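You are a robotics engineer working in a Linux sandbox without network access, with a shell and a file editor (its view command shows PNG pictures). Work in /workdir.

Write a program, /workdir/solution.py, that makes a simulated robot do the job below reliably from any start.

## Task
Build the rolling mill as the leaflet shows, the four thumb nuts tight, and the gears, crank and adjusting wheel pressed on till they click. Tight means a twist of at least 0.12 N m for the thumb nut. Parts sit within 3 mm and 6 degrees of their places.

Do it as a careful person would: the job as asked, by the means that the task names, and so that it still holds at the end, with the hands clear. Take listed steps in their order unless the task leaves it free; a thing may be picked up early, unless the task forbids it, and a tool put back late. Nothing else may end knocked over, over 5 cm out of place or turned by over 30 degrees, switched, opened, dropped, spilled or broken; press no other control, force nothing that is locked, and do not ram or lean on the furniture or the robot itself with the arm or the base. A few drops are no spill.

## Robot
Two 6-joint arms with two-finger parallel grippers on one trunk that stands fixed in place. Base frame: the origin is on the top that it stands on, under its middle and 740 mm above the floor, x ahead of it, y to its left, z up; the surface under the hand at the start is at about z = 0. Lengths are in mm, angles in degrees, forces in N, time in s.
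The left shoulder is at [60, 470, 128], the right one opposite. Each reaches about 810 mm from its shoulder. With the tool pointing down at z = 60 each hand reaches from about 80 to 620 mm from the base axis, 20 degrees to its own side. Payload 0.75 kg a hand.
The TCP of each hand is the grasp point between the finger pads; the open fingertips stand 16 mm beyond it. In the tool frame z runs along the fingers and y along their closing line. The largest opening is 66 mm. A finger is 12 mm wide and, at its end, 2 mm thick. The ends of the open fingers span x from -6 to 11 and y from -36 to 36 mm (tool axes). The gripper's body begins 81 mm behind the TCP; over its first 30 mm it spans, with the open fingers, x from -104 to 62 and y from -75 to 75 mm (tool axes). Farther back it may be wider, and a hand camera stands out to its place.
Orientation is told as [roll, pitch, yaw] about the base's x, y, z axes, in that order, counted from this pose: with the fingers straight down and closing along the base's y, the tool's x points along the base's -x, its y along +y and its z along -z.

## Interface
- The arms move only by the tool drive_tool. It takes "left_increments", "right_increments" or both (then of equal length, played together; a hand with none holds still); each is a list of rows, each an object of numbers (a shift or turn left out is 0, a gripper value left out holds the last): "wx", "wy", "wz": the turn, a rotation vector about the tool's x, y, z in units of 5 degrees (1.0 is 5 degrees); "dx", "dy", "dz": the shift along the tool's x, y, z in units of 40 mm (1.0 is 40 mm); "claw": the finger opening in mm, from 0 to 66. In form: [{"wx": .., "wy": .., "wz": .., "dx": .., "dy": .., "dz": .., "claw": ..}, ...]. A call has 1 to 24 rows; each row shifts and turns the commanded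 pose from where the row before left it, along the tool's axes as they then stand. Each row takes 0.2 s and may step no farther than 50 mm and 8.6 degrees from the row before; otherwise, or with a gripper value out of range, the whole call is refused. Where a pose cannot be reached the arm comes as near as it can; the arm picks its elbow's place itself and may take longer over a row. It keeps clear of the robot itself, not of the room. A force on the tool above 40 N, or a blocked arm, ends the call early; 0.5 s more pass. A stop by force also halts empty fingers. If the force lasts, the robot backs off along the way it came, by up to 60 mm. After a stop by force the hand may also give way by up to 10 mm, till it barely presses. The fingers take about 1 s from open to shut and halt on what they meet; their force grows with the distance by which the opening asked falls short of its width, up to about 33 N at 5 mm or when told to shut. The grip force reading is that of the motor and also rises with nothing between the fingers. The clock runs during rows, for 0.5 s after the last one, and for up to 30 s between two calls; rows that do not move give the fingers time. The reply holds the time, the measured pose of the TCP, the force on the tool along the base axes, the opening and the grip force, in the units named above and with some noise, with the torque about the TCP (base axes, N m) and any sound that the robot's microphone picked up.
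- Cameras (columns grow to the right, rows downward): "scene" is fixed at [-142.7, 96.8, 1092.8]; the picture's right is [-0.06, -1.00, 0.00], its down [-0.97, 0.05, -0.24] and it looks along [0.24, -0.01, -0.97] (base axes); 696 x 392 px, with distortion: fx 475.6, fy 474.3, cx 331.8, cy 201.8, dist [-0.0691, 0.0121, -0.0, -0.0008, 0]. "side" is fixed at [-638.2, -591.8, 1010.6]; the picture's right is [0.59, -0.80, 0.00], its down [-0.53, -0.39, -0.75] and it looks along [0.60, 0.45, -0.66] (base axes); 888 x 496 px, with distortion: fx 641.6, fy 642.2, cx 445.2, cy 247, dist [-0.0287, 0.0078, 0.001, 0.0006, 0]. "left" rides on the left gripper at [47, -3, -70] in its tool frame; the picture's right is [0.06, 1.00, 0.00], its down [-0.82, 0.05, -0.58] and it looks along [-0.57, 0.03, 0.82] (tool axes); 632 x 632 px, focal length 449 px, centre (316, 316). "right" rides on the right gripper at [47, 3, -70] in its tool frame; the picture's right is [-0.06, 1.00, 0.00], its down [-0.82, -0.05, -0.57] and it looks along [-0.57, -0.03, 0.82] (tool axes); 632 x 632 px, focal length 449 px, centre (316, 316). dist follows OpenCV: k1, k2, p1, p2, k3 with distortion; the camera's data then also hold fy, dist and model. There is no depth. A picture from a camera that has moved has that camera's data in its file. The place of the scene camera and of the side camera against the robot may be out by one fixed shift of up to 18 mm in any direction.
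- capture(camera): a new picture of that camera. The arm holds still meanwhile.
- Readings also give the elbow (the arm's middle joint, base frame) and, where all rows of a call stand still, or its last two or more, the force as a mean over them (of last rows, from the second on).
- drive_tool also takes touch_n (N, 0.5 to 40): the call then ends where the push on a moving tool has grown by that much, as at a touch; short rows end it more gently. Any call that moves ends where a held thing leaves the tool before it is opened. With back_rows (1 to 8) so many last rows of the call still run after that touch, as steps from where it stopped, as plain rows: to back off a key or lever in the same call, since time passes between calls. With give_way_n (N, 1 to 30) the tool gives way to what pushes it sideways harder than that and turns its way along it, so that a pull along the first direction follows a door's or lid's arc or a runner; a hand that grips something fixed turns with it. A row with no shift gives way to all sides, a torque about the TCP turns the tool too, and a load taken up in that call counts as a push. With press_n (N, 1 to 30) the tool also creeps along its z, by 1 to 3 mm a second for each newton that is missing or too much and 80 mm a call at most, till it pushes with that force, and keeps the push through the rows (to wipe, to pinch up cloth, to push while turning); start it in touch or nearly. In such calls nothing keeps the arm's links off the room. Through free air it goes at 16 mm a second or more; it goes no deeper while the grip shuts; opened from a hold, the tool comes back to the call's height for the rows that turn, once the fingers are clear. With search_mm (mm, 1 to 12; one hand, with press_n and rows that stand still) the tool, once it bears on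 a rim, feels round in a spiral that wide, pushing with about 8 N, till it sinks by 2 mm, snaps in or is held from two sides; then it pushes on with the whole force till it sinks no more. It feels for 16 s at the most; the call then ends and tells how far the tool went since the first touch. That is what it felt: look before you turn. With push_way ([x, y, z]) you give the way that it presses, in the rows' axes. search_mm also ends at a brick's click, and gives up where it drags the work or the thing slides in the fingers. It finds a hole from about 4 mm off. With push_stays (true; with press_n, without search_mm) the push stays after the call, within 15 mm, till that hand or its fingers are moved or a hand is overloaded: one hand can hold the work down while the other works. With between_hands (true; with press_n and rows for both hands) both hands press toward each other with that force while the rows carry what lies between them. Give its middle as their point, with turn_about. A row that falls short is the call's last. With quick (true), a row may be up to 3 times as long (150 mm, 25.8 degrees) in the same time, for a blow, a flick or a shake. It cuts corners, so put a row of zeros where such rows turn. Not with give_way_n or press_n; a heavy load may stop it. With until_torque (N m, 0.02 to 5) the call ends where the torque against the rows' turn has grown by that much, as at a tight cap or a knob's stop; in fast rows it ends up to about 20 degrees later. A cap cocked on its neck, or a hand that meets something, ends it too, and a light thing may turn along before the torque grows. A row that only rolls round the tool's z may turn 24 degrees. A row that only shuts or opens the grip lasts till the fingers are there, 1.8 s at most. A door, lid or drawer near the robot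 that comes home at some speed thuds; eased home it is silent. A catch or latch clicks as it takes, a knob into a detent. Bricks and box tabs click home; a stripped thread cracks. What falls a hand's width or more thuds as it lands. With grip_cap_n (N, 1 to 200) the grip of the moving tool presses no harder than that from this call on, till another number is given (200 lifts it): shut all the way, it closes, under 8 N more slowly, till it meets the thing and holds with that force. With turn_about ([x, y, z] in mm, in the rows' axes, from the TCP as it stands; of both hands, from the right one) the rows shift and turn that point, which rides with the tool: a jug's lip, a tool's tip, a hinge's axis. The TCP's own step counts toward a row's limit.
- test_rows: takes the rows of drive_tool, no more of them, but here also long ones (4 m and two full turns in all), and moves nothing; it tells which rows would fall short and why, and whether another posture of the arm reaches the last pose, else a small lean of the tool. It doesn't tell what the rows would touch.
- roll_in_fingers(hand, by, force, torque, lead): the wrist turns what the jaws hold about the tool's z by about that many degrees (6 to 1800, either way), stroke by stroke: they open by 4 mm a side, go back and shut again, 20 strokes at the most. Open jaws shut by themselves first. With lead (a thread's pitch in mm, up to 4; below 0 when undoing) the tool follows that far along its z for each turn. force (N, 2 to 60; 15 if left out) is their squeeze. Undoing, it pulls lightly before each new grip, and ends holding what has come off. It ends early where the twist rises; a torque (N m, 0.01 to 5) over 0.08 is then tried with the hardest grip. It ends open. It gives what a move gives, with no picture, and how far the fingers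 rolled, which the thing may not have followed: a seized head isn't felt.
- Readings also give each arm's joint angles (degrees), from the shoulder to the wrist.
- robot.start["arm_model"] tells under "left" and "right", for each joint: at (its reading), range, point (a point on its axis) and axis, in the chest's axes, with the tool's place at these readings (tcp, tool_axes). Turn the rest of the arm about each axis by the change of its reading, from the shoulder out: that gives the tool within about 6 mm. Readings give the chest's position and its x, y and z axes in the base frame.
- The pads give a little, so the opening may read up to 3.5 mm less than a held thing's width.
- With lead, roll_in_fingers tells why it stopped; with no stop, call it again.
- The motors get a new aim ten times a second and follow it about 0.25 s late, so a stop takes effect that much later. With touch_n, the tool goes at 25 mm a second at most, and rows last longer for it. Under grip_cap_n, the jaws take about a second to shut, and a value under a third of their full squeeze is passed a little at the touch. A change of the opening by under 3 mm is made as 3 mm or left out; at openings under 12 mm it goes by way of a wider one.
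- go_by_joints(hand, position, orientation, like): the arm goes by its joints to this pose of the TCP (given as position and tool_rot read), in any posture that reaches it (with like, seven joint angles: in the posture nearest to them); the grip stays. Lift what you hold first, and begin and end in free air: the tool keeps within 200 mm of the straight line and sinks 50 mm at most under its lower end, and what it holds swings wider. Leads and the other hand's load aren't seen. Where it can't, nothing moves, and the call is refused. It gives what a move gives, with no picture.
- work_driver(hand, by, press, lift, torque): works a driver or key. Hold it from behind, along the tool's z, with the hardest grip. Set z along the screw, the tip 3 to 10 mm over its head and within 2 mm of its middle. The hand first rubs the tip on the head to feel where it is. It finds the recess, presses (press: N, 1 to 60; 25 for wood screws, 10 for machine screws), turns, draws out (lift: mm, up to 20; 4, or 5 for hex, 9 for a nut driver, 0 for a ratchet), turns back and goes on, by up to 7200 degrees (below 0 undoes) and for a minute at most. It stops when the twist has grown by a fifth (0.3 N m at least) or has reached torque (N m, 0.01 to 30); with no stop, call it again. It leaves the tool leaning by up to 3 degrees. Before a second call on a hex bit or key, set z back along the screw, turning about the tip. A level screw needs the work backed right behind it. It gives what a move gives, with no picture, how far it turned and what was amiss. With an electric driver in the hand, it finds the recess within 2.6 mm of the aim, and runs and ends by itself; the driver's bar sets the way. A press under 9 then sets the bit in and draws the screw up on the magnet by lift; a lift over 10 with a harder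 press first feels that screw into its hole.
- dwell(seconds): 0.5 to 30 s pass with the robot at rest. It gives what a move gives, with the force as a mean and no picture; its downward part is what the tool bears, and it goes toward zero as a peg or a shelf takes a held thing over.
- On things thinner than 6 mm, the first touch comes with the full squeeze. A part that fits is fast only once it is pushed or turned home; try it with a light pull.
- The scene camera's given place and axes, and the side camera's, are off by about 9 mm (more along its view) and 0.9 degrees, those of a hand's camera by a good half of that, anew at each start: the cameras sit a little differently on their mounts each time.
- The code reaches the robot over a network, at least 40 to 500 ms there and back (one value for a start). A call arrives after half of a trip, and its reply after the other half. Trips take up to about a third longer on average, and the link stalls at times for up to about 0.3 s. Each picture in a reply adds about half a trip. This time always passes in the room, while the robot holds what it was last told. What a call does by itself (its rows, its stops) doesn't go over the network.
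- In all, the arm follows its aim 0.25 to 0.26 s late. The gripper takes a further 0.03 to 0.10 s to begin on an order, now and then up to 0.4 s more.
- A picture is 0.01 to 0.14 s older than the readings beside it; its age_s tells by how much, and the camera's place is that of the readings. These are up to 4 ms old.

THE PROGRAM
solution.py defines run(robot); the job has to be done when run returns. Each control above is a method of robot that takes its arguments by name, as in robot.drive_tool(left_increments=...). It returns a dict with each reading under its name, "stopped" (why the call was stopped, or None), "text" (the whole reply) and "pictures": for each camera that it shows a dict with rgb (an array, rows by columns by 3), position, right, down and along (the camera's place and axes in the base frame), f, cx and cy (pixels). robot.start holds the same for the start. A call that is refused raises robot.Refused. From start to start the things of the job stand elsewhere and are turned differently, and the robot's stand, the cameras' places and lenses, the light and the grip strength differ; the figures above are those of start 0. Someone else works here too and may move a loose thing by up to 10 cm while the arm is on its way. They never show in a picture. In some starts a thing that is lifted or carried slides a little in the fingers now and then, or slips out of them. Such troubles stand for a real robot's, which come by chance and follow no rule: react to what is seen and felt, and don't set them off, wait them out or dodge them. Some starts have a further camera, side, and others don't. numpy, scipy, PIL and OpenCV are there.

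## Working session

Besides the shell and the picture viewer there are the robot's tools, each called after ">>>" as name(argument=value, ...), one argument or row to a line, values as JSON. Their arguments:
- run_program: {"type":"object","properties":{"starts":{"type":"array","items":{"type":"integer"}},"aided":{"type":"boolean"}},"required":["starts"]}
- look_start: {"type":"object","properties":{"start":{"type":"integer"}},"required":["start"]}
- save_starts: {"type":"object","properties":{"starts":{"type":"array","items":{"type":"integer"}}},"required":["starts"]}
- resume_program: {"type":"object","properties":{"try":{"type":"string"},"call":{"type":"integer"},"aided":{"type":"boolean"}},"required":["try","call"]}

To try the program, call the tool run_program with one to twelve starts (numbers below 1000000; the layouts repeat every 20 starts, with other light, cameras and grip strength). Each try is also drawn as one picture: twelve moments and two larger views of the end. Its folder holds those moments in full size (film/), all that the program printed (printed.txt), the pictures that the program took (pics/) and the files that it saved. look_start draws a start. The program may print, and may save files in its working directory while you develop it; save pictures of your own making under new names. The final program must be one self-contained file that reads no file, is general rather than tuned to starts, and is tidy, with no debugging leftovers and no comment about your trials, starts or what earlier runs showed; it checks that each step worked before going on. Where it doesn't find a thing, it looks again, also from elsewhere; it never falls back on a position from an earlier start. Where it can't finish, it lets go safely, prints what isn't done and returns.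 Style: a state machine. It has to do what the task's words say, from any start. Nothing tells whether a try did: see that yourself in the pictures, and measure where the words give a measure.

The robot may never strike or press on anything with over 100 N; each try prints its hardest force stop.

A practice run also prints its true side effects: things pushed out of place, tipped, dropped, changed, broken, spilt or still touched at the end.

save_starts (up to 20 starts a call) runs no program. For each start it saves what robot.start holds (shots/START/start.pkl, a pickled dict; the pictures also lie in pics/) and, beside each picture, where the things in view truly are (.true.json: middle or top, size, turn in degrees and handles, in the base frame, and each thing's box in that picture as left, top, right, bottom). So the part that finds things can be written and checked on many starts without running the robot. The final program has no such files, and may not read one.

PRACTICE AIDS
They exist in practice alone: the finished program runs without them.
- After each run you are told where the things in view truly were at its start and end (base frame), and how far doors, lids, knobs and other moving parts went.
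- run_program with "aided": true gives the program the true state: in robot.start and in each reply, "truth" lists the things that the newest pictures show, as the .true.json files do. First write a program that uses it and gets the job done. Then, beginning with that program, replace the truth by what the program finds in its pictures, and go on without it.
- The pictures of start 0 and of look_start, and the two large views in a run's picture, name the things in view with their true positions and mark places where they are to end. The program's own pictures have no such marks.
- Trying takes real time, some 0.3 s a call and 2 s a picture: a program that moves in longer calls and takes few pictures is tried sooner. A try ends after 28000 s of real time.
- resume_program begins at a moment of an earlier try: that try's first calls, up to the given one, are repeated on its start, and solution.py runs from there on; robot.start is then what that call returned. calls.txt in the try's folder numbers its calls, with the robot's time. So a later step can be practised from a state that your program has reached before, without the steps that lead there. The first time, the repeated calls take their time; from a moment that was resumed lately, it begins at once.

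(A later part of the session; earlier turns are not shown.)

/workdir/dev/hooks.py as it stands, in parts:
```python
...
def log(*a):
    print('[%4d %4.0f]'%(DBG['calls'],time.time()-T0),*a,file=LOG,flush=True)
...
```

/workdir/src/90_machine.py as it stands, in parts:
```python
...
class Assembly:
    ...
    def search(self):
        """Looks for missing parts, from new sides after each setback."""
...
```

>>> run_program(
  starts=[44,46,53,55,56,58,59,42,45,47,50,51],
)

```text
start 44: the program ran to its end; ended at 1577 s after 997 calls; force stops 1, the hardest at 40 N; side effects: none; picture: runs/028_start44/film.png
truly, at the start (base frame, mm): mill frame middle [131.0, 22.0, 73.0], turned -70.0 degrees; bottom bearing middle [91.0, 281.0, 16.0], turned -88.0 degrees; bottom bearing middle [176.0, 284.0, 16.0], turned -88.0 degrees; spacer bearing middle [93.0, 229.0, 23.0], turned -88.0 degrees; spacer bearing middle [178.0, 232.0, 23.0], turned -88.0 degrees; pressure block middle [95.0, 177.0, 17.0], turned -88.0 degrees; pressure block middle [180.0, 180.0, 17.0], turned -88.0 degrees; plain roller middle [215.0, -223.0, 22.0], turned 3.0 degrees; grooved roller middle [280.0, -211.0, 22.0], turned 3.0 degrees; yoke middle [259.0, 236.0, 22.0], turned -88.0 degrees; thumb nut middle [28.0, -148.0, 13.0], turned -87.0 degrees; thumb nut middle [31.0, -200.0, 13.0], turned -87.0 degrees; thumb nut middle [33.0, -252.0, 13.0], turned -87.0 degrees; thumb nut middle [36.0, -304.0, 13.0], turned -87.0 degrees; gear middle [144.0, -147.0, 13.0], turned -87.0 degrees; gear middle [148.0, -213.0, 13.0], turned -87.0 degrees
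truly, at the end (base frame, mm): mill frame middle [131.0, 22.0, 73.0], turned -70.0 degrees; bottom bearing middle [144.0, -16.0, 60.0], turned 110.0 degrees; bottom bearing middle [117.0, 59.0, 60.0], turned -70.0 degrees; spacer bearing middle [117.0, 59.0, 87.0], turned -70.0 degrees; spacer bearing middle [144.0, -16.0, 87.0], turned -70.0 degrees; pressure block middle [117.0, 59.0, 114.0], turned -70.0 degrees; pressure block middle [144.0, -16.0, 114.0], turned 110.0 degrees; plain roller middle [136.0, 7.0, 70.0], turned 20.0 degrees; grooved roller middle [133.0, 15.0, 103.0], turned 20.0 degrees; yoke middle [131.0, 21.0, 140.0], turned -70.0 degrees; thumb nut middle [28.0, -148.0, 13.0], turned -87.0 degrees; thumb nut middle [138.0, 67.0, 144.0], turned -26.0 degrees; thumb nut middle [97.0, 52.0, 144.0], turned -34.0 degrees; thumb nut middle [124.0, -23.0, 144.0], turned 26.0 degrees; gear middle [144.0, -147.0, 13.0], turned -87.0 degrees; gear middle [148.0, -213.0, 13.0], turned -87.0 degrees
Setback in regrip: the left arm was stopped: stopped in row 1 (left hand): the force on the tool passed its limit at 40 N (the readings are from after the stop); the commanded pose is now the measured one
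Setback in stroke: the thumb nut does not come tight
Setback in stroke: the thumb nut does not come tight
Setback in stroke: the thumb nut does not come tight
Setback in stroke: the thumb nut does not come tight
Setback in stroke: the thumb nut does not come tight
Setback in stroke: the thumb nut does not come tight
Setback in stroke: the thumb nut does not come tight
Setback in stroke: the thumb nut does not come tight
Setback in stroke: the thumb nut does not come tight
Not done: thumb nut, thumb nut, gear, gear, crank, adjusting wheel
real 4482 s, 997 calls

start 46: the program ran to its end; ended at 1761 s after 1066 calls; force stops 3, the hardest at 44 N; side effects: none; picture: runs/028_start46/film.png
truly, at the start (base frame, mm): mill frame middle [169.0, -1.0, 73.0], turned -61.0 degrees; bottom bearing middle [69.0, 294.0, 16.0], turned -103.0 degrees; bottom bearing middle [152.0, 275.0, 16.0], turned -103.0 degrees; spacer bearing middle [58.0, 243.0, 23.0], turned -103.0 degrees; spacer bearing middle [141.0, 225.0, 23.0], turned -103.0 degrees; pressure block middle [47.0, 192.0, 17.0], turned -103.0 degrees; pressure block middle [130.0, 174.0, 17.0], turned -103.0 degrees; plain roller middle [216.0, -251.0, 22.0], turned -3.0 degrees; grooved roller middle [282.0, -246.0, 22.0], turned -3.0 degrees; yoke middle [220.0, 207.0, 22.0], turned -103.0 degrees; thumb nut middle [38.0, -158.0, 13.0], turned -93.0 degrees; thumb nut middle [36.0, -210.0, 13.0], turned -93.0 degrees; thumb nut middle [33.0, -262.0, 13.0], turned -93.0 degrees; thumb nut middle [30.0, -314.0, 13.0], turned -93.0 degrees; gear middle [154.0, -169.0, 13.0], turned -93.0 degrees; gear middle [150.0, -234.0, 13.0], turned -93.0 degrees
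truly, at the end (base frame, mm): mill frame middle [166.0, 8.0, 73.0], turned -67.0 degrees; bottom bearing middle [151.0, 44.0, 60.0], turned -68.0 degrees; bottom bearing middle [182.0, -29.0, 60.0], turned 112.0 degrees; spacer bearing middle [151.0, 44.0, 87.0], turned 112.0 degrees; spacer bearing middle [181.0, -29.0, 87.0], turned 112.0 degrees; pressure block middle [151.0, 44.0, 114.0], turned 112.0 degrees; pressure block middle [181.0, -29.0, 114.0], turned 112.0 degrees; plain roller middle [172.0, -6.0, 70.0], turned 22.0 degrees; grooved roller middle [169.0, 1.0, 103.0], turned 22.0 degrees; yoke middle [167.0, 8.0, 140.0], turned -67.0 degrees; thumb nut middle [38.0, -158.0, 13.0], turned -93.0 degrees; thumb nut middle [178.0, -15.0, 143.0], turned 180.0 degrees; thumb nut middle [131.0, 36.0, 151.0], turned 57.0 degrees; thumb nut middle [30.0, -314.0, 13.0], turned -93.0 degrees; gear middle [154.0, -169.0, 13.0], turned -93.0 degrees; gear middle [150.0, -234.0, 13.0], turned -93.0 degrees
Setback in insert: the grooved roller is held up on its way in
Setback in check: the thumb nut is not home
Setback in check: the thumb nut is not home
Setback in stroke: the thumb nut does not come tight
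Setback in grasp: the left arm was stopped: stopped in row 3 (left hand): the held thing left the tool; the commanded pose is now the measured one
Setback in align: the left arm was stopped: stopped in row 2 (left hand): the force on the tool passed its limit at 44 N (the readings are from after the stop); the commanded pose is now the measured one
Setback in insert: the thumb nut is held up on its way in
Setback in insert: the thumb nut is held up on its way in
Setback in align: the left arm was stopped: stopped in row 2 (left hand): the force on the tool passed its limit at 41 N (the readings are from after the stop); the commanded pose is now the measured one
Setback in insert: the thumb nut is held up on its way in
Setback in insert: the thumb nut is held up on its way in
Setback in align: the left arm was stopped: stopped in row 2 (left hand): the force on the tool passed its limit at 44 N (the readings are from after the stop); the commanded pose is now the measured one
Setback in insert: the thumb nut is held up on its way in
Setback in insert: the thumb nut is held up on its way in
Not done: thumb nut, thumb nut, thumb nut, thumb nut, gear, gear, crank, adjusting wheel
real 4213 s, 1066 calls

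start 53: the program ran to its end; ended at 1097 s after 786 calls; force stops 0; side effects: none; picture: runs/028_start53/film.png
truly, at the start (base frame, mm): mill frame middle [202.0, 14.0, 73.0], turned -62.0 degrees; bottom bearing middle [76.0, 276.0, 16.0], turned -84.0 degrees; bottom bearing middle [161.0, 285.0, 16.0], turned -84.0 degrees; spacer bearing middle [81.0, 225.0, 23.0], turned -84.0 degrees; spacer bearing middle [166.0, 233.0, 23.0], turned -84.0 degrees; pressure block middle [87.0, 173.0, 17.0], turned -84.0 degrees; pressure block middle [171.0, 181.0, 17.0], turned -84.0 degrees; plain roller middle [198.0, -233.0, 22.0], turned 1.0 degrees; grooved roller middle [263.0, -224.0, 22.0], turned 1.0 degrees; yoke middle [247.0, 241.0, 22.0], turned -84.0 degrees; thumb nut middle [14.0, -152.0, 13.0], turned -89.0 degrees; thumb nut middle [15.0, -204.0, 13.0], turned -89.0 degrees; thumb nut middle [15.0, -256.0, 13.0], turned -89.0 degrees; thumb nut middle [16.0, -308.0, 13.0], turned -89.0 degrees; gear middle [130.0, -155.0, 13.0], turned -89.0 degrees; gear middle [131.0, -221.0, 13.0], turned -89.0 degrees
truly, at the end (base frame, mm): mill frame middle [202.0, 14.0, 73.0], turned -62.0 degrees; bottom bearing middle [220.0, -22.0, 60.0], turned -62.0 degrees; bottom bearing middle [183.0, 49.0, 60.0], turned -62.0 degrees; spacer bearing middle [183.0, 50.0, 87.0], turned -63.0 degrees; spacer bearing middle [220.0, -22.0, 87.0], turned -62.0 degrees; pressure block middle [184.0, 49.0, 114.0], turned -62.0 degrees; pressure block middle [220.0, -22.0, 114.0], turned -62.0 degrees; plain roller middle [209.0, 0.0, 70.0], turned 28.0 degrees; grooved roller middle [205.0, 7.0, 103.0], turned 28.0 degrees; yoke middle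 [203.0, 14.0, 140.0], turned -63.0 degrees; thumb nut middle [14.0, -152.0, 13.0], turned -89.0 degrees; thumb nut middle [164.0, 40.0, 144.0], turned 7.0 degrees; thumb nut middle [15.0, -256.0, 13.0], turned -89.0 degrees; thumb nut middle [16.0, -308.0, 13.0], turned -89.0 degrees; gear middle [130.0, -155.0, 13.0], turned -89.0 degrees; gear middle [131.0, -221.0, 13.0], turned -89.0 degrees
Setback in insert: the spacer bearing is held up on its way in
Setback in insert: the spacer bearing is held up on its way in
Setback in stroke: the thumb nut does not come tight
Setback in stroke: the thumb nut does not come tight
Setback in stroke: the thumb nut does not come tight
Setback in stroke: the thumb nut does not come tight
Setback in stroke: the thumb nut does not come tight
Setback in stroke: the thumb nut does not come tight
Setback in stroke: the thumb nut does not come tight
Setback in stroke: the thumb nut does not come tight
Setback in stroke: the thumb nut does not come tight
Not done: thumb nut, thumb nut, thumb nut, thumb nut, gear, gear, crank, adjusting wheel
real 2863 s, 786 calls

start 55: the program ran to its end; ended at 1769 s after 1156 calls; force stops 0; side effects: none; picture: runs/028_start55/film.png
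truly, at the start (base frame, mm): mill frame middle [134.0, 11.0, 73.0], turned -88.0 degrees; bottom bearing middle [58.0, 293.0, 16.0], turned -87.0 degrees; bottom bearing middle [143.0, 297.0, 16.0], turned -87.0 degrees; spacer bearing middle [61.0, 241.0, 23.0], turned -87.0 degrees; spacer bearing middle [146.0, 245.0, 23.0], turned -87.0 degrees; pressure block middle [63.0, 189.0, 17.0], turned -87.0 degrees; pressure block middle [148.0, 193.0, 17.0], turned -87.0 degrees; plain roller middle [192.0, -231.0, 22.0], turned 6.0 degrees; grooved roller middle [255.0, -217.0, 22.0], turned 6.0 degrees; yoke middle [226.0, 249.0, 22.0], turned -87.0 degrees; thumb nut middle [1.0, -166.0, 13.0], turned -84.0 degrees; thumb nut middle [6.0, -218.0, 13.0], turned -84.0 degrees; thumb nut middle [12.0, -270.0, 13.0], turned -84.0 degrees; thumb nut middle [17.0, -322.0, 13.0], turned -84.0 degrees; gear middle [117.0, -159.0, 13.0], turned -84.0 degrees; gear middle [124.0, -225.0, 13.0], turned -84.0 degrees
truly, at the end (base frame, mm): mill frame middle [139.0, -1.0, 73.0], turned -97.0 degrees; bottom bearing middle [134.0, -40.0, 60.0], turned 83.0 degrees; bottom bearing middle [144.0, 39.0, 60.0], turned -97.0 degrees; spacer bearing middle [144.0, 39.0, 87.0], turned 83.0 degrees; spacer bearing middle [134.0, -40.0, 87.0], turned -97.0 degrees; pressure block middle [144.0, 39.0, 114.0], turned -97.0 degrees; pressure block middle [135.0, -40.0, 114.0], turned -97.0 degrees; plain roller middle [137.0, -16.0, 70.0], turned -7.0 degrees; grooved roller middle [138.0, -8.0, 103.0], turned -7.0 degrees; yoke middle [139.0, 0.0, 140.0], turned -97.0 degrees; thumb nut middle [112.0, -37.0, 144.0], turned -75.0 degrees; thumb nut middle [166.0, 36.0, 144.0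], turned -44.0 degrees; thumb nut middle [122.0, 42.0, 144.0], turned -76.0 degrees; thumb nut middle [156.0, -43.0, 144.0], turned 23.0 degrees; gear middle [117.0, -159.0, 13.0], turned -84.0 degrees; gear middle [124.0, -225.0, 13.0], turned -84.0 degrees
Setback in insert: the spacer bearing is held up on its way in
Setback in check: the thumb nut is not home
Setback in stroke: the thumb nut does not come tight
Setback in grasp: the right arm was stopped: stopped in row 3 (right hand): the held thing left the tool; the commanded pose is now the measured one
Setback in choose: there is no thumb nut within reach
Setback in choose: there is no thumb nut within reach
Setback in choose: there is no thumb nut within reach
Setback in choose: there is no thumb nut within reach
Setback in choose: there is no thumb nut within reach
Setback in choose: there is no thumb nut within reach
Not done: thumb nut, gear, gear, crank, adjusting wheel
real 5277 s, 1156 calls

start 56: the program ran to its end; ended at 1841 s after 1020 calls; force stops 1, the hardest at 42 N; side effects: none; picture: runs/028_start56/film.png
truly, at the start (base frame, mm): mill frame middle [180.0, -2.0, 73.0], turned -64.0 degrees; bottom bearing middle [74.0, 279.0, 16.0], turned -91.0 degrees; bottom bearing middle [159.0, 278.0, 16.0], turned -91.0 degrees; spacer bearing middle [73.0, 227.0, 23.0], turned -91.0 degrees; spacer bearing middle [158.0, 226.0, 23.0], turned -91.0 degrees; pressure block middle [73.0, 175.0, 17.0], turned -91.0 degrees; pressure block middle [158.0, 174.0, 17.0], turned -91.0 degrees; plain roller middle [212.0, -231.0, 22.0], turned 2.0 degrees; grooved roller middle [277.0, -221.0, 22.0], turned 2.0 degrees; yoke middle [239.0, 225.0, 22.0], turned -91.0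 degrees; thumb nut middle [27.0, -154.0, 13.0], turned -88.0 degrees; thumb nut middle [28.0, -206.0, 13.0], turned -88.0 degrees; thumb nut middle [30.0, -258.0, 13.0], turned -88.0 degrees; thumb nut middle [31.0, -310.0, 13.0], turned -88.0 degrees; gear middle [143.0, -154.0, 13.0], turned -88.0 degrees; gear middle [145.0, -220.0, 13.0], turned -88.0 degrees
truly, at the end (base frame, mm): mill frame middle [179.0, -2.0, 73.0], turned -64.0 degrees; bottom bearing middle [162.0, 35.0, 60.0], turned -64.0 degrees; bottom bearing middle [197.0, -38.0, 60.0], turned 116.0 degrees; spacer bearing middle [162.0, 35.0, 87.0], turned 116.0 degrees; spacer bearing middle [197.0, -37.0, 87.0], turned 116.0 degrees; pressure block middle [197.0, -38.0, 114.0], turned -64.0 degrees; pressure block middle [162.0, 35.0, 114.0], turned 116.0 degrees; plain roller middle [185.0, -14.0, 70.0], turned 26.0 degrees; grooved roller middle [182.0, -6.0, 103.0], turned 26.0 degrees; yoke middle [179.0, -2.0, 140.0], turned -64.0 degrees; thumb nut middle [217.0, -28.0, 144.0], turned 6.0 degrees; thumb nut middle [182.0, 44.0, 144.0], turned -21.0 degrees; thumb nut middle [142.0, 25.0, 144.0], turned -24.0 degrees; thumb nut middle [177.0, -47.0, 144.0], turned 78.0 degrees; gear middle [320.0, -83.0, 16.0], turned -172.0 degrees; gear middle [204.0, -53.0, 70.0], turned -155.0 degrees
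Setback in insert: the bottom bearing is held up on its way in
Setback in reach: the thumb nut is not where it was
Setback in press: the gear does not click
Setback in check: the gear is not home
Setback in reach: the right arm was stopped: stopped in row 2 (right hand): the force on the tool passed its limit at 42 N (the readings are from after the stop); the commanded pose is now the measured one
Setback in reach: the gear is not where it was
Setback in choose: there is no gear within reach
Setback in choose: there is no gear within reach
Setback in choose: there is no gear within reach
Setback in choose: there is no gear within reach
Setback in choose: there is no gear within reach
Not done: gear, crank, adjusting wheel
real 4347 s, 1020 calls

start 58: the program ran to its end; ended at 1644 s after 974 calls; force stops 0; side effects: none; picture: runs/028_start58/film.png
truly, at the start (base frame, mm): mill frame middle [202.0, 39.0, 73.0], turned -115.0 degrees; bottom bearing middle [60.0, 303.0, 16.0], turned -94.0 degrees; bottom bearing middle [145.0, 297.0, 16.0], turned -94.0 degrees; spacer bearing middle [57.0, 251.0, 23.0], turned -94.0 degrees; spacer bearing middle [141.0, 245.0, 23.0], turned -94.0 degrees; pressure block middle [53.0, 199.0, 17.0], turned -94.0 degrees; pressure block middle [138.0, 193.0, 17.0], turned -94.0 degrees; plain roller middle [197.0, -234.0, 22.0], turned 3.0 degrees; grooved roller middle [261.0, -222.0, 22.0], turned 3.0 degrees; yoke middle [222.0, 239.0, 22.0], turned -94.0 degrees; thumb nut middle [10.0, -160.0, 13.0], turned -87.0 degrees; thumb nut middle [12.0, -212.0, 13.0], turned -87.0 degrees; thumb nut middle [15.0, -264.0, 13.0], turned -87.0 degrees; thumb nut middle [18.0, -316.0, 13.0], turned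 -87.0 degrees; gear middle [126.0, -158.0, 13.0], turned -87.0 degrees; gear middle [129.0, -224.0, 13.0], turned -87.0 degrees
truly, at the end (base frame, mm): mill frame middle [202.0, 39.0, 73.0], turned -115.0 degrees; bottom bearing middle [219.0, 75.0, 60.0], turned -115.0 degrees; bottom bearing middle [185.0, 2.0, 60.0], turned -115.0 degrees; spacer bearing middle [219.0, 75.0, 87.0], turned -115.0 degrees; spacer bearing middle [185.0, 2.0, 87.0], turned -115.0 degrees; pressure block middle [219.0, 75.0, 114.0], turned -115.0 degrees; pressure block middle [185.0, 2.0, 114.0], turned -115.0 degrees; plain roller middle [195.0, 24.0, 70.0], turned -25.0 degrees; grooved roller middle [199.0, 32.0, 103.0], turned -25.0 degrees; yoke middle [202.0, 39.0, 140.0], turned -115.0 degrees; thumb nut middle [165.0, 12.0, 144.0], turned 27.0 degrees; thumb nut middle [239.0, 66.0, 144.0], turned -150.0 degrees; thumb nut middle [199.0, 84.0, 144.0], turned 42.0 degrees; thumb nut middle [18.0, -316.0, 13.0], turned -87.0 degrees; gear middle [126.0, -158.0, 13.0], turned -87.0 degrees; gear middle [129.0, -224.0, 13.0], turned -87.0 degrees
Setback in stroke: the thumb nut does not come tight
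Setback in stroke: the thumb nut does not come tight
Setback in stroke: the thumb nut does not come tight
Setback in stroke: the thumb nut does not come tight
Setback in stroke: the thumb nut does not come tight
Setback in stroke: the thumb nut does not come tight
Setback in stroke: the thumb nut does not come tight
Setback in stroke: the thumb nut does not come tight
Setback in stroke: the thumb nut does not come tight
Not done: thumb nut, thumb nut, gear, gear, crank, adjusting wheel
real 4484 s, 974 calls

start 59: the program ran to its end; ended at 1051 s after 751 calls; force stops 0; side effects: none; picture: runs/028_start59/film.png
truly, at the start (base frame, mm): mill frame middle [187.0, 10.0, 73.0], turned -79.0 degrees; bottom bearing middle [56.0, 285.0, 16.0], turned -78.0 degrees; bottom bearing middle [139.0, 303.0, 16.0], turned -78.0 degrees; spacer bearing middle [67.0, 234.0, 23.0], turned -78.0 degrees; spacer bearing middle [150.0, 252.0, 23.0], turned -78.0 degrees; pressure block middle [78.0, 184.0, 17.0], turned -78.0 degrees; pressure block middle [161.0, 201.0, 17.0], turned -78.0 degrees; plain roller middle [207.0, -243.0, 22.0], turned 2.0 degrees; grooved roller middle [271.0, -232.0, 22.0], turned 2.0 degrees; yoke middle [229.0, 269.0, 22.0], turned -78.0 degrees; thumb nut middle [21.0, -165.0, 13.0], turned -88.0 degrees; thumb nut middle [23.0, -217.0, 13.0], turned -88.0 degrees; thumb nut middle [25.0, -269.0, 13.0], turned -88.0 degrees; thumb nut middle [26.0, -321.0, 13.0], turned -88.0 degrees; gear middle [138.0, -166.0, 13.0], turned -88.0 degrees; gear middle [140.0, -232.0, 13.0], turned -88.0 degrees
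truly, at the end (base frame, mm): mill frame middle [187.0, 10.0, 73.0], turned -79.0 degrees; bottom bearing middle [179.0, 50.0, 60.0], turned -80.0 degrees; bottom bearing middle [194.0, -29.0, 60.0], turned -80.0 degrees; spacer bearing middle [179.0, 50.0, 87.0], turned 100.0 degrees; spacer bearing middle [194.0, -29.0, 87.0], turned -80.0 degrees; pressure block middle [194.0, -29.0, 114.0], turned 100.0 degrees; pressure block middle [179.0, 50.0, 114.0], turned -80.0 degrees; plain roller middle [189.0, -4.0, 70.0], turned 10.0 degrees; grooved roller middle [188.0, 5.0, 103.0], turned 10.0 degrees; yoke middle [187.0, 11.0, 140.0], turned -80.0 degrees; thumb nut middle [21.0, -165.0, 13.0], turned -88.0 degrees; thumb nut middle [158.0, 46.0, 144.0], turned -42.0 degrees; thumb nut middle [25.0, -269.0, 13.0], turned -88.0 degrees; thumb nut middle [26.0, -321.0, 13.0], turned -88.0 degrees; gear middle [138.0, -166.0, 13.0], turned -88.0 degrees; gear middle [139.0, -232.0, 13.0], turned -88.0 degrees
Setback in stroke: the thumb nut does not come tight
Setback in stroke: the thumb nut does not come tight
Setback in stroke: the thumb nut does not come tight
Setback in stroke: the thumb nut does not come tight
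Setback in stroke: the thumb nut does not come tight
Setback in stroke: the thumb nut does not come tight
Setback in stroke: the thumb nut does not come tight
Setback in stroke: the thumb nut does not come tight
Setback in stroke: the thumb nut does not come tight
Not done: thumb nut, thumb nut, thumb nut, thumb nut, gear, gear, crank, adjusting wheel
real 2582 s, 751 calls

start 42: the program ran to its end; ended at 1458 s after 840 calls; force stops 0; side effects: none; picture: runs/028_start42/film.png
truly, at the start (base frame, mm): mill frame middle [174.0, 17.0, 73.0], turned -99.0 degrees; bottom bearing middle [90.0, 275.0, 16.0], turned -87.0 degrees; bottom bearing middle [175.0, 280.0, 16.0], turned -87.0 degrees; spacer bearing middle [93.0, 223.0, 23.0], turned -87.0 degrees; spacer bearing middle [178.0, 228.0, 23.0], turned -87.0 degrees; pressure block middle [96.0, 171.0, 17.0], turned -87.0 degrees; pressure block middle [181.0, 176.0, 17.0], turned -87.0 degrees; plain roller middle [210.0, -237.0, 22.0], turned 4.0 degrees; grooved roller middle [274.0, -224.0, 22.0], turned 4.0 degrees; yoke middle [259.0, 232.0, 22.0], turned -87.0 degrees; thumb nut middle [21.0, -168.0, 13.0], turned -86.0 degrees; thumb nut middle [25.0, -220.0, 13.0], turned -86.0 degrees; thumb nut middle [29.0, -271.0, 13.0], turned -86.0 degrees; thumb nut middle [33.0, -323.0, 13.0], turned -86.0 degrees; gear middle [137.0, -163.0, 13.0], turned -86.0 degrees; gear middle [142.0, -229.0, 13.0], turned -86.0 degrees
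truly, at the end (base frame, mm): mill frame middle [174.0, 18.0, 73.0], turned -99.0 degrees; bottom bearing middle [180.0, 57.0, 60.0], turned -99.0 degrees; bottom bearing middle [167.0, -22.0, 60.0], turned -99.0 degrees; spacer bearing middle [180.0, 58.0, 87.0], turned 81.0 degrees; spacer bearing middle [167.0, -22.0, 87.0], turned -99.0 degrees; pressure block middle [180.0, 57.0, 114.0], turned 81.0 degrees; pressure block middle [167.0, -22.0, 114.0], turned -99.0 degrees; plain roller middle [171.0, 4.0, 70.0], turned -9.0 degrees; grooved roller middle [173.0, 11.0, 103.0], turned -9.0 degrees; yoke middle [174.0, 18.0, 140.0], turned -99.0 degrees; thumb nut middle [158.0, 61.0, 144.0], turned -1.0 degrees; thumb nut middle [25.0, -220.0, 13.0], turned -86.0 degrees; thumb nut middle [32.0, -272.0, 13.0], turned -90.0 degrees; thumb nut middle [33.0, -323.0, 13.0], turned -86.0 degrees; gear middle [137.0, -163.0, 13.0], turned -86.0 degrees; gear middle [142.0, -229.0, 13.0], turned -86.0 degrees
Setback in grasp: the right arm was stopped: stopped in row 3 (right hand): the held thing left the tool; the commanded pose is now the measured one
Setback in stroke: the thumb nut does not come tight
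Setback in stroke: the thumb nut does not come tight
Setback in stroke: the thumb nut does not come tight
Setback in stroke: the thumb nut does not come tight
Setback in stroke: the thumb nut does not come tight
Setback in stroke: the thumb nut does not come tight
Setback in stroke: the thumb nut does not come tight
Setback in stroke: the thumb nut does not come tight
Setback in stroke: the thumb nut does not come tight
Not done: thumb nut, thumb nut, thumb nut, thumb nut, gear, gear, crank, adjusting wheel
real 3522 s, 840 calls

start 45: the program ran to its end; ended at 1107 s after 763 calls; force stops 0; side effects: none; picture: runs/028_start45/film.png
truly, at the start (base frame, mm): mill frame middle [154.0, 26.0, 73.0], turned -107.0 degrees; bottom bearing middle [61.0, 273.0, 16.0], turned -76.0 degrees; bottom bearing middle [143.0, 294.0, 16.0], turned -76.0 degrees; spacer bearing middle [73.0, 223.0, 23.0], turned -76.0 degrees; spacer bearing middle [156.0, 243.0, 23.0], turned -76.0 degrees; pressure block middle [86.0, 172.0, 17.0], turned -76.0 degrees; pressure block middle [168.0, 193.0, 17.0], turned -76.0 degrees; plain roller middle [203.0, -227.0, 22.0], turned 8.0 degrees; grooved roller middle [266.0, -210.0, 22.0], turned 8.0 degrees; yoke middle [234.0, 263.0, 22.0], turned -76.0 degrees; thumb nut middle [10.0, -169.0, 13.0], turned -82.0 degrees; thumb nut middle [17.0, -221.0, 13.0], turned -82.0 degrees; thumb nut middle [24.0, -272.0, 13.0], turned -82.0 degrees; thumb nut middle [31.0, -324.0, 13.0], turned -82.0 degrees; gear middle [126.0, -158.0, 13.0], turned -82.0 degrees; gear middle [135.0, -223.0, 13.0], turned -82.0 degrees
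truly, at the end (base frame, mm): mill frame middle [154.0, 26.0, 73.0], turned -107.0 degrees; bottom bearing middle [143.0, -12.0, 60.0], turned 73.0 degrees; bottom bearing middle [165.0, 65.0, 60.0], turned -106.0 degrees; spacer bearing middle [143.0, -12.0, 87.0], turned 73.0 degrees; spacer bearing middle [165.0, 65.0, 87.0], turned -107.0 degrees; pressure block middle [143.0, -12.0, 114.0], turned 73.0 degrees; pressure block middle [166.0, 64.0, 114.0], turned -107.0 degrees; plain roller middle [150.0, 11.0, 70.0], turned -16.0 degrees; grooved roller middle [152.0, 20.0, 103.0], turned -17.0 degrees; yoke middle [154.0, 26.0, 140.0], turned -107.0 degrees; thumb nut middle [10.0, -169.0, 13.0], turned -82.0 degrees; thumb nut middle [145.0, 71.0, 144.0], turned -174.0 degrees; thumb nut middle [24.0, -272.0, 13.0], turned -82.0 degrees; thumb nut middle [31.0, -324.0, 13.0], turned -82.0 degrees; gear middle [126.0, -158.0, 13.0], turned -82.0 degrees; gear middle [135.0, -223.0, 13.0], turned -82.0 degrees
Setback in stroke: the thumb nut does not come tight
Setback in stroke: the thumb nut does not come tight
Setback in stroke: the thumb nut does not come tight
Setback in stroke: the thumb nut does not come tight
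Setback in stroke: the thumb nut does not come tight
Setback in stroke: the thumb nut does not come tight
Setback in stroke: the thumb nut does not come tight
Setback in stroke: the thumb nut does not come tight
Setback in stroke: the thumb nut does not come tight
Not done: thumb nut, thumb nut, thumb nut, thumb nut, gear, gear, crank, adjusting wheel
real 2968 s, 763 calls

start 47: the program ran to its end; ended at 1400 s after 791 calls; force stops 0; side effects: none; picture: runs/028_start47/film.png
truly, at the start (base frame, mm): mill frame middle [158.0, 34.0, 73.0], turned -65.0 degrees; bottom bearing middle [79.0, 282.0, 16.0], turned -80.0 degrees; bottom bearing middle [163.0, 297.0, 16.0], turned -80.0 degrees; spacer bearing middle [88.0, 231.0, 23.0], turned -80.0 degrees; spacer bearing middle [172.0, 246.0, 23.0], turned -80.0 degrees; pressure block middle [98.0, 179.0, 17.0], turned -80.0 degrees; pressure block middle [181.0, 195.0, 17.0], turned -80.0 degrees; plain roller middle [191.0, -242.0, 22.0], turned 2.0 degrees; grooved roller middle [256.0, -231.0, 22.0], turned 2.0 degrees; yoke middle [252.0, 260.0, 22.0], turned -80.0 degrees; thumb nut middle [5.0, -166.0, 13.0], turned -88.0 degrees; thumb nut middle [7.0, -218.0, 13.0], turned -88.0 degrees; thumb nut middle [9.0, -270.0, 13.0], turned -88.0 degrees; thumb nut middle [11.0, -322.0, 13.0], turned -88.0 degrees; gear middle [122.0, -165.0, 13.0], turned -88.0 degrees; gear middle [124.0, -231.0, 13.0], turned -88.0 degrees
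truly, at the end (base frame, mm): mill frame middle [158.0, 34.0, 73.0], turned -65.0 degrees; bottom bearing middle [141.0, 70.0, 60.0], turned 115.0 degrees; bottom bearing middle [175.0, -2.0, 60.0], turned 115.0 degrees; spacer bearing middle [142.0, 71.0, 87.0], turned 115.0 degrees; spacer bearing middle [175.0, -3.0, 87.0], turned 115.0 degrees; pressure block middle [142.0, 71.0, 114.0], turned 115.0 degrees; pressure block middle [175.0, -2.0, 114.0], turned -65.0 degrees; plain roller middle [165.0, 20.0, 70.0], turned 25.0 degrees; grooved roller middle [161.0, 28.0, 103.0], turned 25.0 degrees; yoke middle [159.0, 34.0, 140.0], turned -65.0 degrees; thumb nut middle [5.0, -166.0, 13.0], turned -88.0 degrees; thumb nut middle [7.0, -218.0, 13.0], turned -88.0 degrees; thumb nut middle [122.0, 61.0, 144.0], turned -45.0 degrees; thumb nut middle [12.0, -322.0, 13.0], turned -88.0 degrees; gear middle [122.0, -165.0, 13.0], turned -88.0 degrees; gear middle [124.0, -231.0, 13.0], turned -88.0 degrees
Setback in stroke: the thumb nut does not come tight
Setback in stroke: the thumb nut does not come tight
Setback in stroke: the thumb nut does not come tight
Setback in stroke: the thumb nut does not come tight
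Setback in stroke: the thumb nut does not come tight
Setback in stroke: the thumb nut does not come tight
Setback in stroke: the thumb nut does not come tight
Setback in stroke: the thumb nut does not come tight
Setback in stroke: the thumb nut does not come tight
Not done: thumb nut, thumb nut, thumb nut, thumb nut, gear, gear, crank, adjusting wheel
real 3427 s, 791 calls

start 50: the program ran to its end; ended at 1517 s after 963 calls; force stops 0; side effects: none; picture: runs/028_start50/film.png
truly, at the start (base frame, mm): mill frame middle [153.0, 26.0, 73.0], turned -76.0 degrees; bottom bearing middle [67.0, 290.0, 16.0], turned -90.0 degrees; bottom bearing middle [152.0, 290.0, 16.0], turned -90.0 degrees; spacer bearing middle [67.0, 238.0, 23.0], turned -90.0 degrees; spacer bearing middle [152.0, 238.0, 23.0], turned -90.0 degrees; pressure block middle [67.0, 186.0, 17.0], turned -90.0 degrees; pressure block middle [152.0, 186.0, 17.0], turned -90.0 degrees; plain roller middle [197.0, -262.0, 22.0], turned -3.0 degrees; grooved roller middle [262.0, -257.0, 22.0], turned -3.0 degrees; yoke middle [233.0, 238.0, 22.0], turned -90.0 degrees; thumb nut middle [19.0, -168.0, 13.0], turned -93.0 degrees; thumb nut middle [16.0, -220.0, 13.0], turned -93.0 degrees; thumb nut middle [13.0, -272.0, 13.0], turned -93.0 degrees; thumb nut middle [10.0, -324.0, 13.0], turned -93.0 degrees; gear middle [135.0, -179.0, 13.0], turned -93.0 degrees; gear middle [131.0, -245.0, 13.0], turned -93.0 degrees
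truly, at the end (base frame, mm): mill frame middle [153.0, 27.0, 73.0], turned -76.0 degrees; bottom bearing middle [144.0, 66.0, 60.0], turned -76.0 degrees; bottom bearing middle [163.0, -13.0, 60.0], turned 104.0 degrees; spacer bearing middle [143.0, 66.0, 87.0], turned -76.0 degrees; spacer bearing middle [163.0, -13.0, 87.0], turned 104.0 degrees; pressure block middle [143.0, 66.0, 114.0], turned 104.0 degrees; pressure block middle [163.0, -13.0, 114.0], turned -76.0 degrees; plain roller middle [157.0, 13.0, 70.0], turned 14.0 degrees; grooved roller middle [155.0, 20.0, 103.0], turned 14.0 degrees; yoke middle [153.0, 27.0, 140.0], turned -76.0 degrees; thumb nut middle [19.0, -168.0, 13.0], turned -93.0 degrees; thumb nut middle [122.0, 60.0, 144.0], turned -38.0 degrees; thumb nut middle [165.0, 71.0, 144.0], turned -39.0 degrees; thumb nut middle [10.0, -324.0, 13.0], turned -93.0 degrees; gear middle [135.0, -179.0, 13.0], turned -93.0 degrees; gear middle [131.0, -245.0, 13.0], turned -93.0 degrees
Setback in stroke: the thumb nut does not come tight
Setback in stroke: the thumb nut does not come tight
Setback in stroke: the thumb nut does not come tight
Setback in stroke: the thumb nut does not come tight
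Setback in stroke: the thumb nut does not come tight
Setback in stroke: the thumb nut does not come tight
Setback in stroke: the thumb nut does not come tight
Setback in stroke: the thumb nut does not come tight
Setback in stroke: the thumb nut does not come tight
Not done: thumb nut, thumb nut, thumb nut, gear, gear, crank, adjusting wheel
real 3885 s, 963 calls

start 51: the program ran to its end; ended at 1132 s after 748 calls; force stops 0; side effects: none; picture: runs/028_start51/film.png
truly, at the start (base frame, mm): mill frame middle [158.0, 21.0, 73.0], turned -69.0 degrees; bottom bearing middle [69.0, 273.0, 16.0], turned -77.0 degrees; bottom bearing middle [152.0, 293.0, 16.0], turned -77.0 degrees; spacer bearing middle [81.0, 223.0, 23.0], turned -77.0 degrees; spacer bearing middle [164.0, 242.0, 23.0], turned -77.0 degrees; pressure block middle [93.0, 172.0, 17.0], turned -77.0 degrees; pressure block middle [176.0, 191.0, 17.0], turned -77.0 degrees; plain roller middle [190.0, -248.0, 22.0], turned 3.0 degrees; grooved roller middle [254.0, -236.0, 22.0], turned 3.0 degrees; yoke middle [243.0, 261.0, 22.0], turned -77.0 degrees; thumb nut middle [3.0, -175.0, 13.0], turned -87.0 degrees; thumb nut middle [6.0, -227.0, 13.0], turned -87.0 degrees; thumb nut middle [9.0, -279.0, 13.0], turned -87.0 degrees; thumb nut middle [11.0, -331.0, 13.0], turned -87.0 degrees; gear middle [119.0, -172.0, 13.0], turned -87.0 degrees; gear middle [123.0, -238.0, 13.0], turned -87.0 degrees
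truly, at the end (base frame, mm): mill frame middle [158.0, 21.0, 73.0], turned -69.0 degrees; bottom bearing middle [172.0, -16.0, 60.0], turned -69.0 degrees; bottom bearing middle [143.0, 59.0, 60.0], turned -69.0 degrees; spacer bearing middle [143.0, 59.0, 87.0], turned -68.0 degrees; spacer bearing middle [173.0, -16.0, 87.0], turned -69.0 degrees; pressure block middle [143.0, 58.0, 114.0], turned -69.0 degrees; pressure block middle [173.0, -16.0, 114.0], turned -69.0 degrees; plain roller middle [163.0, 8.0, 70.0], turned 21.0 degrees; grooved roller middle [161.0, 14.0, 103.0], turned 22.0 degrees; yoke middle [158.0, 21.0, 140.0], turned -69.0 degrees; thumb nut middle [3.0, -175.0, 13.0], turned -87.0 degrees; thumb nut middle [6.0, -227.0, 13.0], turned -87.0 degrees; thumb nut middle [123.0, 50.0, 144.0], turned -2.0 degrees; thumb nut middle [11.0, -331.0, 13.0], turned -87.0 degrees; gear middle [119.0, -172.0, 13.0], turned -87.0 degrees; gear middle [123.0, -238.0, 13.0], turned -87.0 degrees
Setback in stroke: the thumb nut does not come tight
Setback in stroke: the thumb nut does not come tight
Setback in stroke: the thumb nut does not come tight
Setback in stroke: the thumb nut does not come tight
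Setback in stroke: the thumb nut does not come tight
Setback in stroke: the thumb nut does not come tight
Setback in stroke: the thumb nut does not come tight
Setback in stroke: the thumb nut does not come tight
Setback in stroke: the thumb nut does not come tight
Not done: thumb nut, thumb nut, thumb nut, thumb nut, gear, gear, crank, adjusting wheel
real 2722 s, 748 calls
```

```bash
cd /workdir; grep -n "roll claw 0\|== tighten\|drive_tool\|SETBACK\|== screw" runs/028_start59/log.txt | cut -c1-210 | sed -n 1,75p
```

```text
569:[ 442 1269] == screw thumb nut inhand [-1.48 -0.22 -0.82 -0.45 -1.4  -0.03] off seat [-0.36  0.39  6.77  0.31  0.06 -0.07]
571:[ 444 1301]    roll claw 0 -> 159 T 0.09 w 18.5 F [ 2.6 -2.9  7.2] off [-2.06 -0.23  1.83] nut 6.5 t 655.6
580:[ 452 1344]    roll claw 0 -> 159 T 0.09 w 18.5 F [-1.1  0.3  0.7] off [ 0.35 -0.16  1.51] nut 6.1 t 667.4
586:[ 457 1375]    roll claw 0 -> 159 T 0.11 w 18.5 F [ 1.5 -6.7  0.7] off [-0.65 -0.12  0.15] nut 5.2 t 678.8
590:[ 460 1405]    roll claw 0 -> 158 T 0.09 w 18.5 F [ 0.4 -3.4 -0.9] off [0.4  0.27 0.64] nut 4.4 t 687.6
595:[ 464 1435]    roll claw 0 -> 159 T 0.05 w 18.5 F [ 2.3 -5.8  1.2] off [-0.62  0.23  0.86] nut 3.4 t 697.3
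599:[ 468 1495]    roll claw 0 -> 158 T 0.09 w 18.5 F [ 1.5 -7.  -0.1] off [-1.26  0.32  0.42] nut 2.1 t 713.4
603:[ 472 1556]   <drive_tool> stopped in row 14 (left hand): the torque grew by the amount asked; the commanded pose is now the measured one
604:[ 472 1556]    roll claw 0 -> 128 T -0.11 w 18.7 F [ 0.8 -2.3  1.4] off [-0.24  0.03  0.59] nut 1.5 t 728.5
609:[ 475 1569] == tighten thumb nut 
610:[ 476 1575]    roll claw 0 -> -157 T 0.15 w 19.6 F [ 0.  -5.9 -0.5] off [-0.22  0.97 -1.75] nut 0.6 t 735.0
611:[ 477 1582]    roll claw 0 -> -152 T 0.08 w 19.2 F [-0.9 -1.7 -0.1] off [-0.33  0.95 -1.76] nut 0.6 t 736.4
612:[ 478 1589]    roll claw 0 -> -148 T 0.02 w 18.9 F [ 0.6 -4.   0.4] off [ 0.2   0.96 -1.75] nut 0.6 t 737.8
616:[ 481 1606]   <drive_tool> stopped in row 4 (left hand): the torque grew by the amount asked; the commanded pose is now the measured one
617:[ 481 1606]    roll claw 0 -> -143 T -0.19 w 18.5 F [ 1.  -1.9  2.4] off [ 1.04  0.8  -1.8 ] nut 0.2 t 741.5
621:[ 483 1611] == tighten thumb nut 
622:[ 484 1622]    roll claw 0 -> -157 T 0.09 w 19.6 F [ 0.1 -0.1  1. ] off [ 0.81  0.82 -1.81] nut 0.3 t 745.2
623:[ 485 1630]    roll claw 0 -> -153 T 0.05 w 19.2 F [ 0.3 -3.1  4.1] off [ 0.07  0.77 -1.98] nut 0.3 t 746.6
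624:[ 486 1637]    roll claw 0 -> -148 T -0.04 w 18.9 F [-1.3  1.1  0.3] off [ 0.8   0.98 -1.89] nut 0.3 t 748.0
628:[ 489 1651]   <drive_tool> stopped in row 4 (left hand): the torque grew by the amount asked; the commanded pose is now the measured one
629:[ 489 1651]    roll claw 0 -> -143 T -0.13 w 18.5 F [-0.8  1.7 -0.1] off [ 1.76  1.02 -1.78] nut 0.3 t 751.5
636:[ 494 1658] == tighten thumb nut 
637:[ 495 1665]    roll claw 0 -> -157 T 0.15 w 19.6 F [-0.4  6.3  0.6] off [0.53 0.76 1.09] nut 0.2 t 757.1
638:[ 496 1673]    roll claw 0 -> -153 T 0.09 w 19.4 F [0.3 4.9 0.1] off [0.5  0.8  1.19] nut 0.2 t 758.5
639:[ 497 1679]    roll claw 0 -> -149 T 0.06 w 18.9 F [ 0.4  3.8 -0.8] off [0.61 0.73 1.18] nut 0.2 t 759.8
643:[ 500 1692]   <drive_tool> stopped in row 4 (left hand): the torque grew by the amount asked; the commanded pose is now the measured one
644:[ 500 1692]    roll claw 0 -> -143 T -0.17 w 18.5 F [ 0.1 -0.4  0.5] off [0.95 1.05 1.56] nut 0.3 t 763.5
648:[ 502 1696] == tighten thumb nut 
649:[ 503 1702]    roll claw 0 -> -157 T 0.14 w 19.6 F [-0.3  0.2 -0.2] off [0.23 0.91 1.55] nut 0.4 t 767.0
650:[ 504 1708]    roll claw 0 -> -153 T 0.10 w 19.4 F [ 0.2 -3.   2. ] off [0.38 0.91 1.57] nut 0.4 t 768.3
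651:[ 505 1714]    roll claw 0 -> -149 T 0.01 w 18.9 F [ 0.3 -4.7  1.9] off [0.5  0.91 1.54] nut 0.4 t 769.7
656:[ 509 1726]   <drive_tool> stopped in row 4 (left hand): the torque grew by the amount asked; the commanded pose is now the measured one
657:[ 509 1726]    roll claw 0 -> -143 T -0.20 w 18.5 F [-0.5  2.9 -1.5] off [1.08 0.89 1.37] nut 0.4 t 773.9
661:[ 511 1733] == tighten thumb nut 
662:[ 512 1740]    roll claw 0 -> -157 T 0.16 w 19.6 F [-0.5 -0.6  0.5] off [0.15 0.78 1.34] nut 0.4 t 777.8
663:[ 513 1747]    roll claw 0 -> -154 T 0.07 w 19.4 F [ 0.9 -3.6  2.5] off [-0.22  0.87  1.25] nut 0.4 t 779.1
664:[ 514 1754]    roll claw 0 -> -149 T 0.01 w 18.9 F [-0.7 -0.8  0.3] off [-0.06  0.87  1.26] nut 0.4 t 780.5
668:[ 517 1766]   <drive_tool> stopped in row 4 (left hand): the torque grew by the amount asked; the commanded pose is now the measured one
669:[ 517 1766]    roll claw 0 -> -143 T -0.21 w 18.5 F [ 0.  -1.6  1.9] off [1.54 0.98 1.38] nut 0.3 t 783.9
674:[ 520 1772] == tighten thumb nut 
675:[ 521 1779]    roll claw 0 -> -157 T 0.13 w 19.6 F [-0.3  1.5 -0.5] off [0.48 0.96 1.17] nut 0.5 t 787.9
676:[ 522 1785]    roll claw 0 -> -153 T 0.06 w 19.2 F [-0.7  2.5 -0.1] off [0.56 1.02 1.08] nut 0.5 t 789.2
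677:[ 523 1792]    roll claw 0 -> -149 T -0.01 w 18.9 F [ 1.6 -2.   0.7] off [0.13 1.06 1.08] nut 0.5 t 790.6
681:[ 526 1804]   <drive_tool> stopped in row 4 (left hand): the torque grew by the amount asked; the commanded pose is now the measured one
682:[ 526 1804]    roll claw 0 -> -144 T -0.19 w 18.5 F [-0.7  1.   0. ] off [0.84 0.9  1.17] nut 0.3 t 794.3
686:[ 528 1809] == tighten thumb nut 
687:[ 529 1814]    roll claw 0 -> -157 T 0.13 w 19.6 F [-0.1 -0.8  0.2] off [0.34 0.73 1.17] nut 0.1 t 797.8
688:[ 530 1821]    roll claw 0 -> -153 T 0.07 w 19.2 F [-0.1  0.4  0.3] off [0.08 0.79 1.19] nut 0.1 t 799.1
689:[ 531 1827]    roll claw 0 -> -149 T 0.01 w 18.9 F [-0.3  0.5  0.7] off [0.06 0.75 1.18] nut 0.1 t 800.5
693:[ 534 1840]   <drive_tool> stopped in row 4 (left hand): the torque grew by the amount asked; the commanded pose is now the measured one
694:[ 534 1840]    roll claw 0 -> -143 T -0.21 w 18.5 F [0.5 0.4 0.5] off [1.12 1.01 1.22] nut -0.0 t 803.9
698:[ 536 1845] == tighten thumb nut 
699:[ 537 1851]    roll claw 0 -> -157 T 0.14 w 19.6 F [-0.3  1.2  0.2] off [0.2  1.   1.07] nut 0.1 t 807.1
700:[ 538 1858]    roll claw 0 -> -153 T 0.08 w 19.2 F [-0.2  0.2 -0.2] off [0.35 0.98 1.08] nut 0.1 t 808.4
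701:[ 539 1866]    roll claw 0 -> -149 T 0.00 w 18.9 F [ 0.9 -4.2  4.5] off [0.25 1.11 1.09] nut 0.1 t 809.8
705:[ 542 1879]   <drive_tool> stopped in row 4 (left hand): the torque grew by the amount asked; the commanded pose is now the measured one
706:[ 542 1879]    roll claw 0 -> -144 T -0.18 w 18.5 F [-1.   1.7  0.2] off [1.49 1.22 1.19] nut 0.3 t 813.2
710:[ 544 1884] == tighten thumb nut 
711:[ 545 1891]    roll claw 0 -> -157 T 0.11 w 19.6 F [-0.9 -0.6  0.2] off [-0.16  0.98  0.94] nut 0.2 t 816.5
712:[ 546 1898]    roll claw 0 -> -153 T 0.08 w 19.2 F [ 0.6 -2.4  2.4] off [0.27 1.05 0.9 ] nut 0.2 t 817.9
713:[ 547 1904]    roll claw 0 -> -149 T 0.03 w 18.9 F [ 1.2 -3.4  2.2] off [0.78 1.06 1.01] nut 0.2 t 819.3
717:[ 550 1919]   <drive_tool> stopped in row 4 (left hand): the torque grew by the amount asked; the commanded pose is now the measured one
718:[ 550 1919]    roll claw 0 -> -144 T -0.16 w 18.5 F [-0.2  1.9 -0.4] off [2.29 0.96 0.22] nut 0.5 t 823.2
723:[ 553 1926] == tighten thumb nut 
724:[ 554 1934]    roll claw 0 -> -157 T 0.12 w 19.6 F [0.  1.  0.1] off [ 1.95  1.02 -0.14] nut 0.1 t 827.4
725:[ 555 1942]    roll claw 0 -> -153 T 0.09 w 19.2 F [0.1 1.7 0.7] off [ 2.04  0.96 -0.16] nut 0.1 t 828.8
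726:[ 556 1949]    roll claw 0 -> -149 T 0.02 w 18.9 F [-0.2  1.4 -0.3] off [1.98 1.06 0.05] nut 0.1 t 830.1
732:[ 561 1966]   <drive_tool> stopped in row 4 (left hand): the torque grew by the amount asked; the commanded pose is now the measured one
733:[ 561 1966]    roll claw 0 -> -144 T -0.19 w 18.5 F [-0.5  2.5  0.2] off [1.31 0.98 1.17] nut 0.3 t 835.2
737:[ 563 1971] == tighten thumb nut 
738:[ 564 1980]    roll claw 0 -> -157 T 0.16 w 19.6 F [ 1.1 -3.4  2.5] off [0.38 0.99 1.19] nut 0.4 t 838.7
739:[ 565 1989]    roll claw 0 -> -153 T 0.06 w 19.2 F [ 0.1 -3.2  1.9] off [0.57 0.98 1.18] nut 0.4 t 840.1
740:[ 566 1997]    roll claw 0 -> -149 T -0.02 w 18.9 F [ 1.9 -4.   2.5] off [0.93 1.12 1.18] nut 0.4 t 841.4
745:[ 570 2013]   <drive_tool> stopped in row 4 (left hand): the torque grew by the amount asked; the commanded pose is now the measured one
746:[ 570 2013]    roll claw 0 -> -144 T -0.20 w 18.5 F [-0.9  1.1  0.5] off [0.93 0.92 1.37] nut 0.3 t 846.0
```

```bash
cd /workdir; cat > dev/tight.py <<'EOF'
import re,sys,glob
for f in sorted(glob.glob('/workdir/runs/%s_*/log.txt'%sys.argv[1])):
    L=open(f).read().splitlines(); print(f.split('/')[-2]); out=''; n=0; intight=0
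    for l in L:
        if '== screw' in l: print('  ',out) if out else 0; out=l[:11]; n=0
        if '== tighten' in l: n+=1; intight=3; out+=' |' if n<4 else ''
        m=re.search(r'roll claw 0 -> (\S+) T (\S+) w (\S+)',l)
        if m and intight:
            intight-=1
            if n<4: out+=' %s/%s'%(m[2],m[3])
        if '== release thumb' in l and n: out+=' REL(%d)'%n
    print('  ',out,'(%d)'%n)
EOF
python3 dev/tight.py 028
```

```text
028_start42
   [ 515 1743] | 0.13/19.4 0.06/19.0 0.12/18.7 | 0.10/19.5 0.04/19.0 0.04/18.9 | 0.10/19.5 0.10/19.0 0.08/18.7 (24)
028_start44
   [ 481 1441] | 0.26/18.9 0.27/18.9 0.37/19.2 REL(1) REL(1)
   [ 604 2071] | 0.40/18.5 0.41/19.2 0.33/19.6 REL(1)
   [ 682 2561] | 0.15/19.6 0.11/19.2 0.06/19.2 | 0.12/19.6 0.12/19.6 0.08/19.2 | 0.16/19.6 0.14/19.2 0.06/19.2 (24)
028_start45
   [ 446 1443] | -0.00/18.9 0.04/18.7 0.22/18.7 | 0.02/19.1 0.03/18.7 0.20/18.7 | 0.03/19.1 0.10/18.7 0.32/18.7 (24)
028_start46
   [ 503 1547] | 0.09/0.0 0.07/0.0 0.05/0.0 REL(1) REL(1) (1)
028_start47
   [ 485 1624] | 0.06/19.1 0.06/18.8 0.26/18.6 | 0.09/19.2 0.05/18.9 0.17/18.6 | 0.12/19.2 -0.03/18.8 0.23/18.5 (24)
028_start50
   [ 506 1533] | 0.19/18.6 0.32/18.7 0.42/19.0 REL(1) REL(1)
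   [ 647 2232] | 0.06/19.2 0.05/18.8 0.22/18.6 | 0.06/19.2 0.06/18.8 0.24/18.6 | 0.08/19.2 0.08/18.8 0.21/18.6 (24)
028_start51
   [ 441 1412] | 0.10/19.3 0.02/18.8 0.09/18.5 | 0.11/19.3 0.07/19.0 0.09/18.8 | 0.09/19.3 0.01/19.0 0.13/18.5 (24)
028_start53
   [ 487 1399] | 0.08/19.2 0.02/18.9 0.10/18.5 | 0.08/19.2 0.06/18.9 0.08/18.5 | 0.07/19.2 0.01/18.9 0.10/18.5 (24)
028_start55
   [ 474 1459] | 0.13/19.8 0.11/19.6 0.06/19.3 | 0.17/19.9 0.13/19.8 0.11/19.6 | 0.19/19.9 0.09/19.9 0.10/19.6 REL(4) REL(4)
   [ 629 2213] | 0.42/18.8 0.38/19.1 0.36/19.3 REL(1)
   [ 701 2696] | 0.03/18.6 0.06/18.6 0.08/18.6 | 0.28/18.6 0.30/18.6 0.42/18.8 REL(2)
   [ 784 3347] | 0.24/17.6 0.07/18.0 0.31/18.0 REL(1) | 0.02/0.0 0.07/0.0 0.05/0.0 | -0.05/0.0 0.00/0.0 0.02/0.0 (3)
028_start56
   [ 475 1423] | 0.44/18.8 0.41/19.3 0.34/19.6 REL(1) REL(1)
   [ 595 1907] | 0.47/18.8 0.41/19.0 0.38/19.6 REL(1)
   [ 671 2373] | 0.34/18.5 0.51/18.8 0.44/19.3 REL(1)
   [ 740 2798] | 0.29/19.9 0.20/19.9 0.07/19.3 REL(1) (1)
028_start58
   [ 431 1433] | 0.23/19.8 0.12/19.5 0.06/19.4 | 0.28/19.8 0.30/19.8 0.23/19.8 REL(2) REL(2)
   [ 557 2065] | 0.46/18.7 0.40/19.0 0.35/19.5 REL(1)
   [ 632 2559] | 0.09/19.0 0.07/18.6 0.27/18.4 | 0.03/19.2 -0.03/18.7 0.19/18.6 | 0.02/19.2 0.01/18.9 0.20/18.6 (24)
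028_start59
   [ 442 1269] | 0.15/19.6 0.08/19.2 0.02/18.9 | 0.09/19.6 0.05/19.2 -0.04/18.9 | 0.15/19.6 0.09/19.4 0.06/18.9 (24)
```

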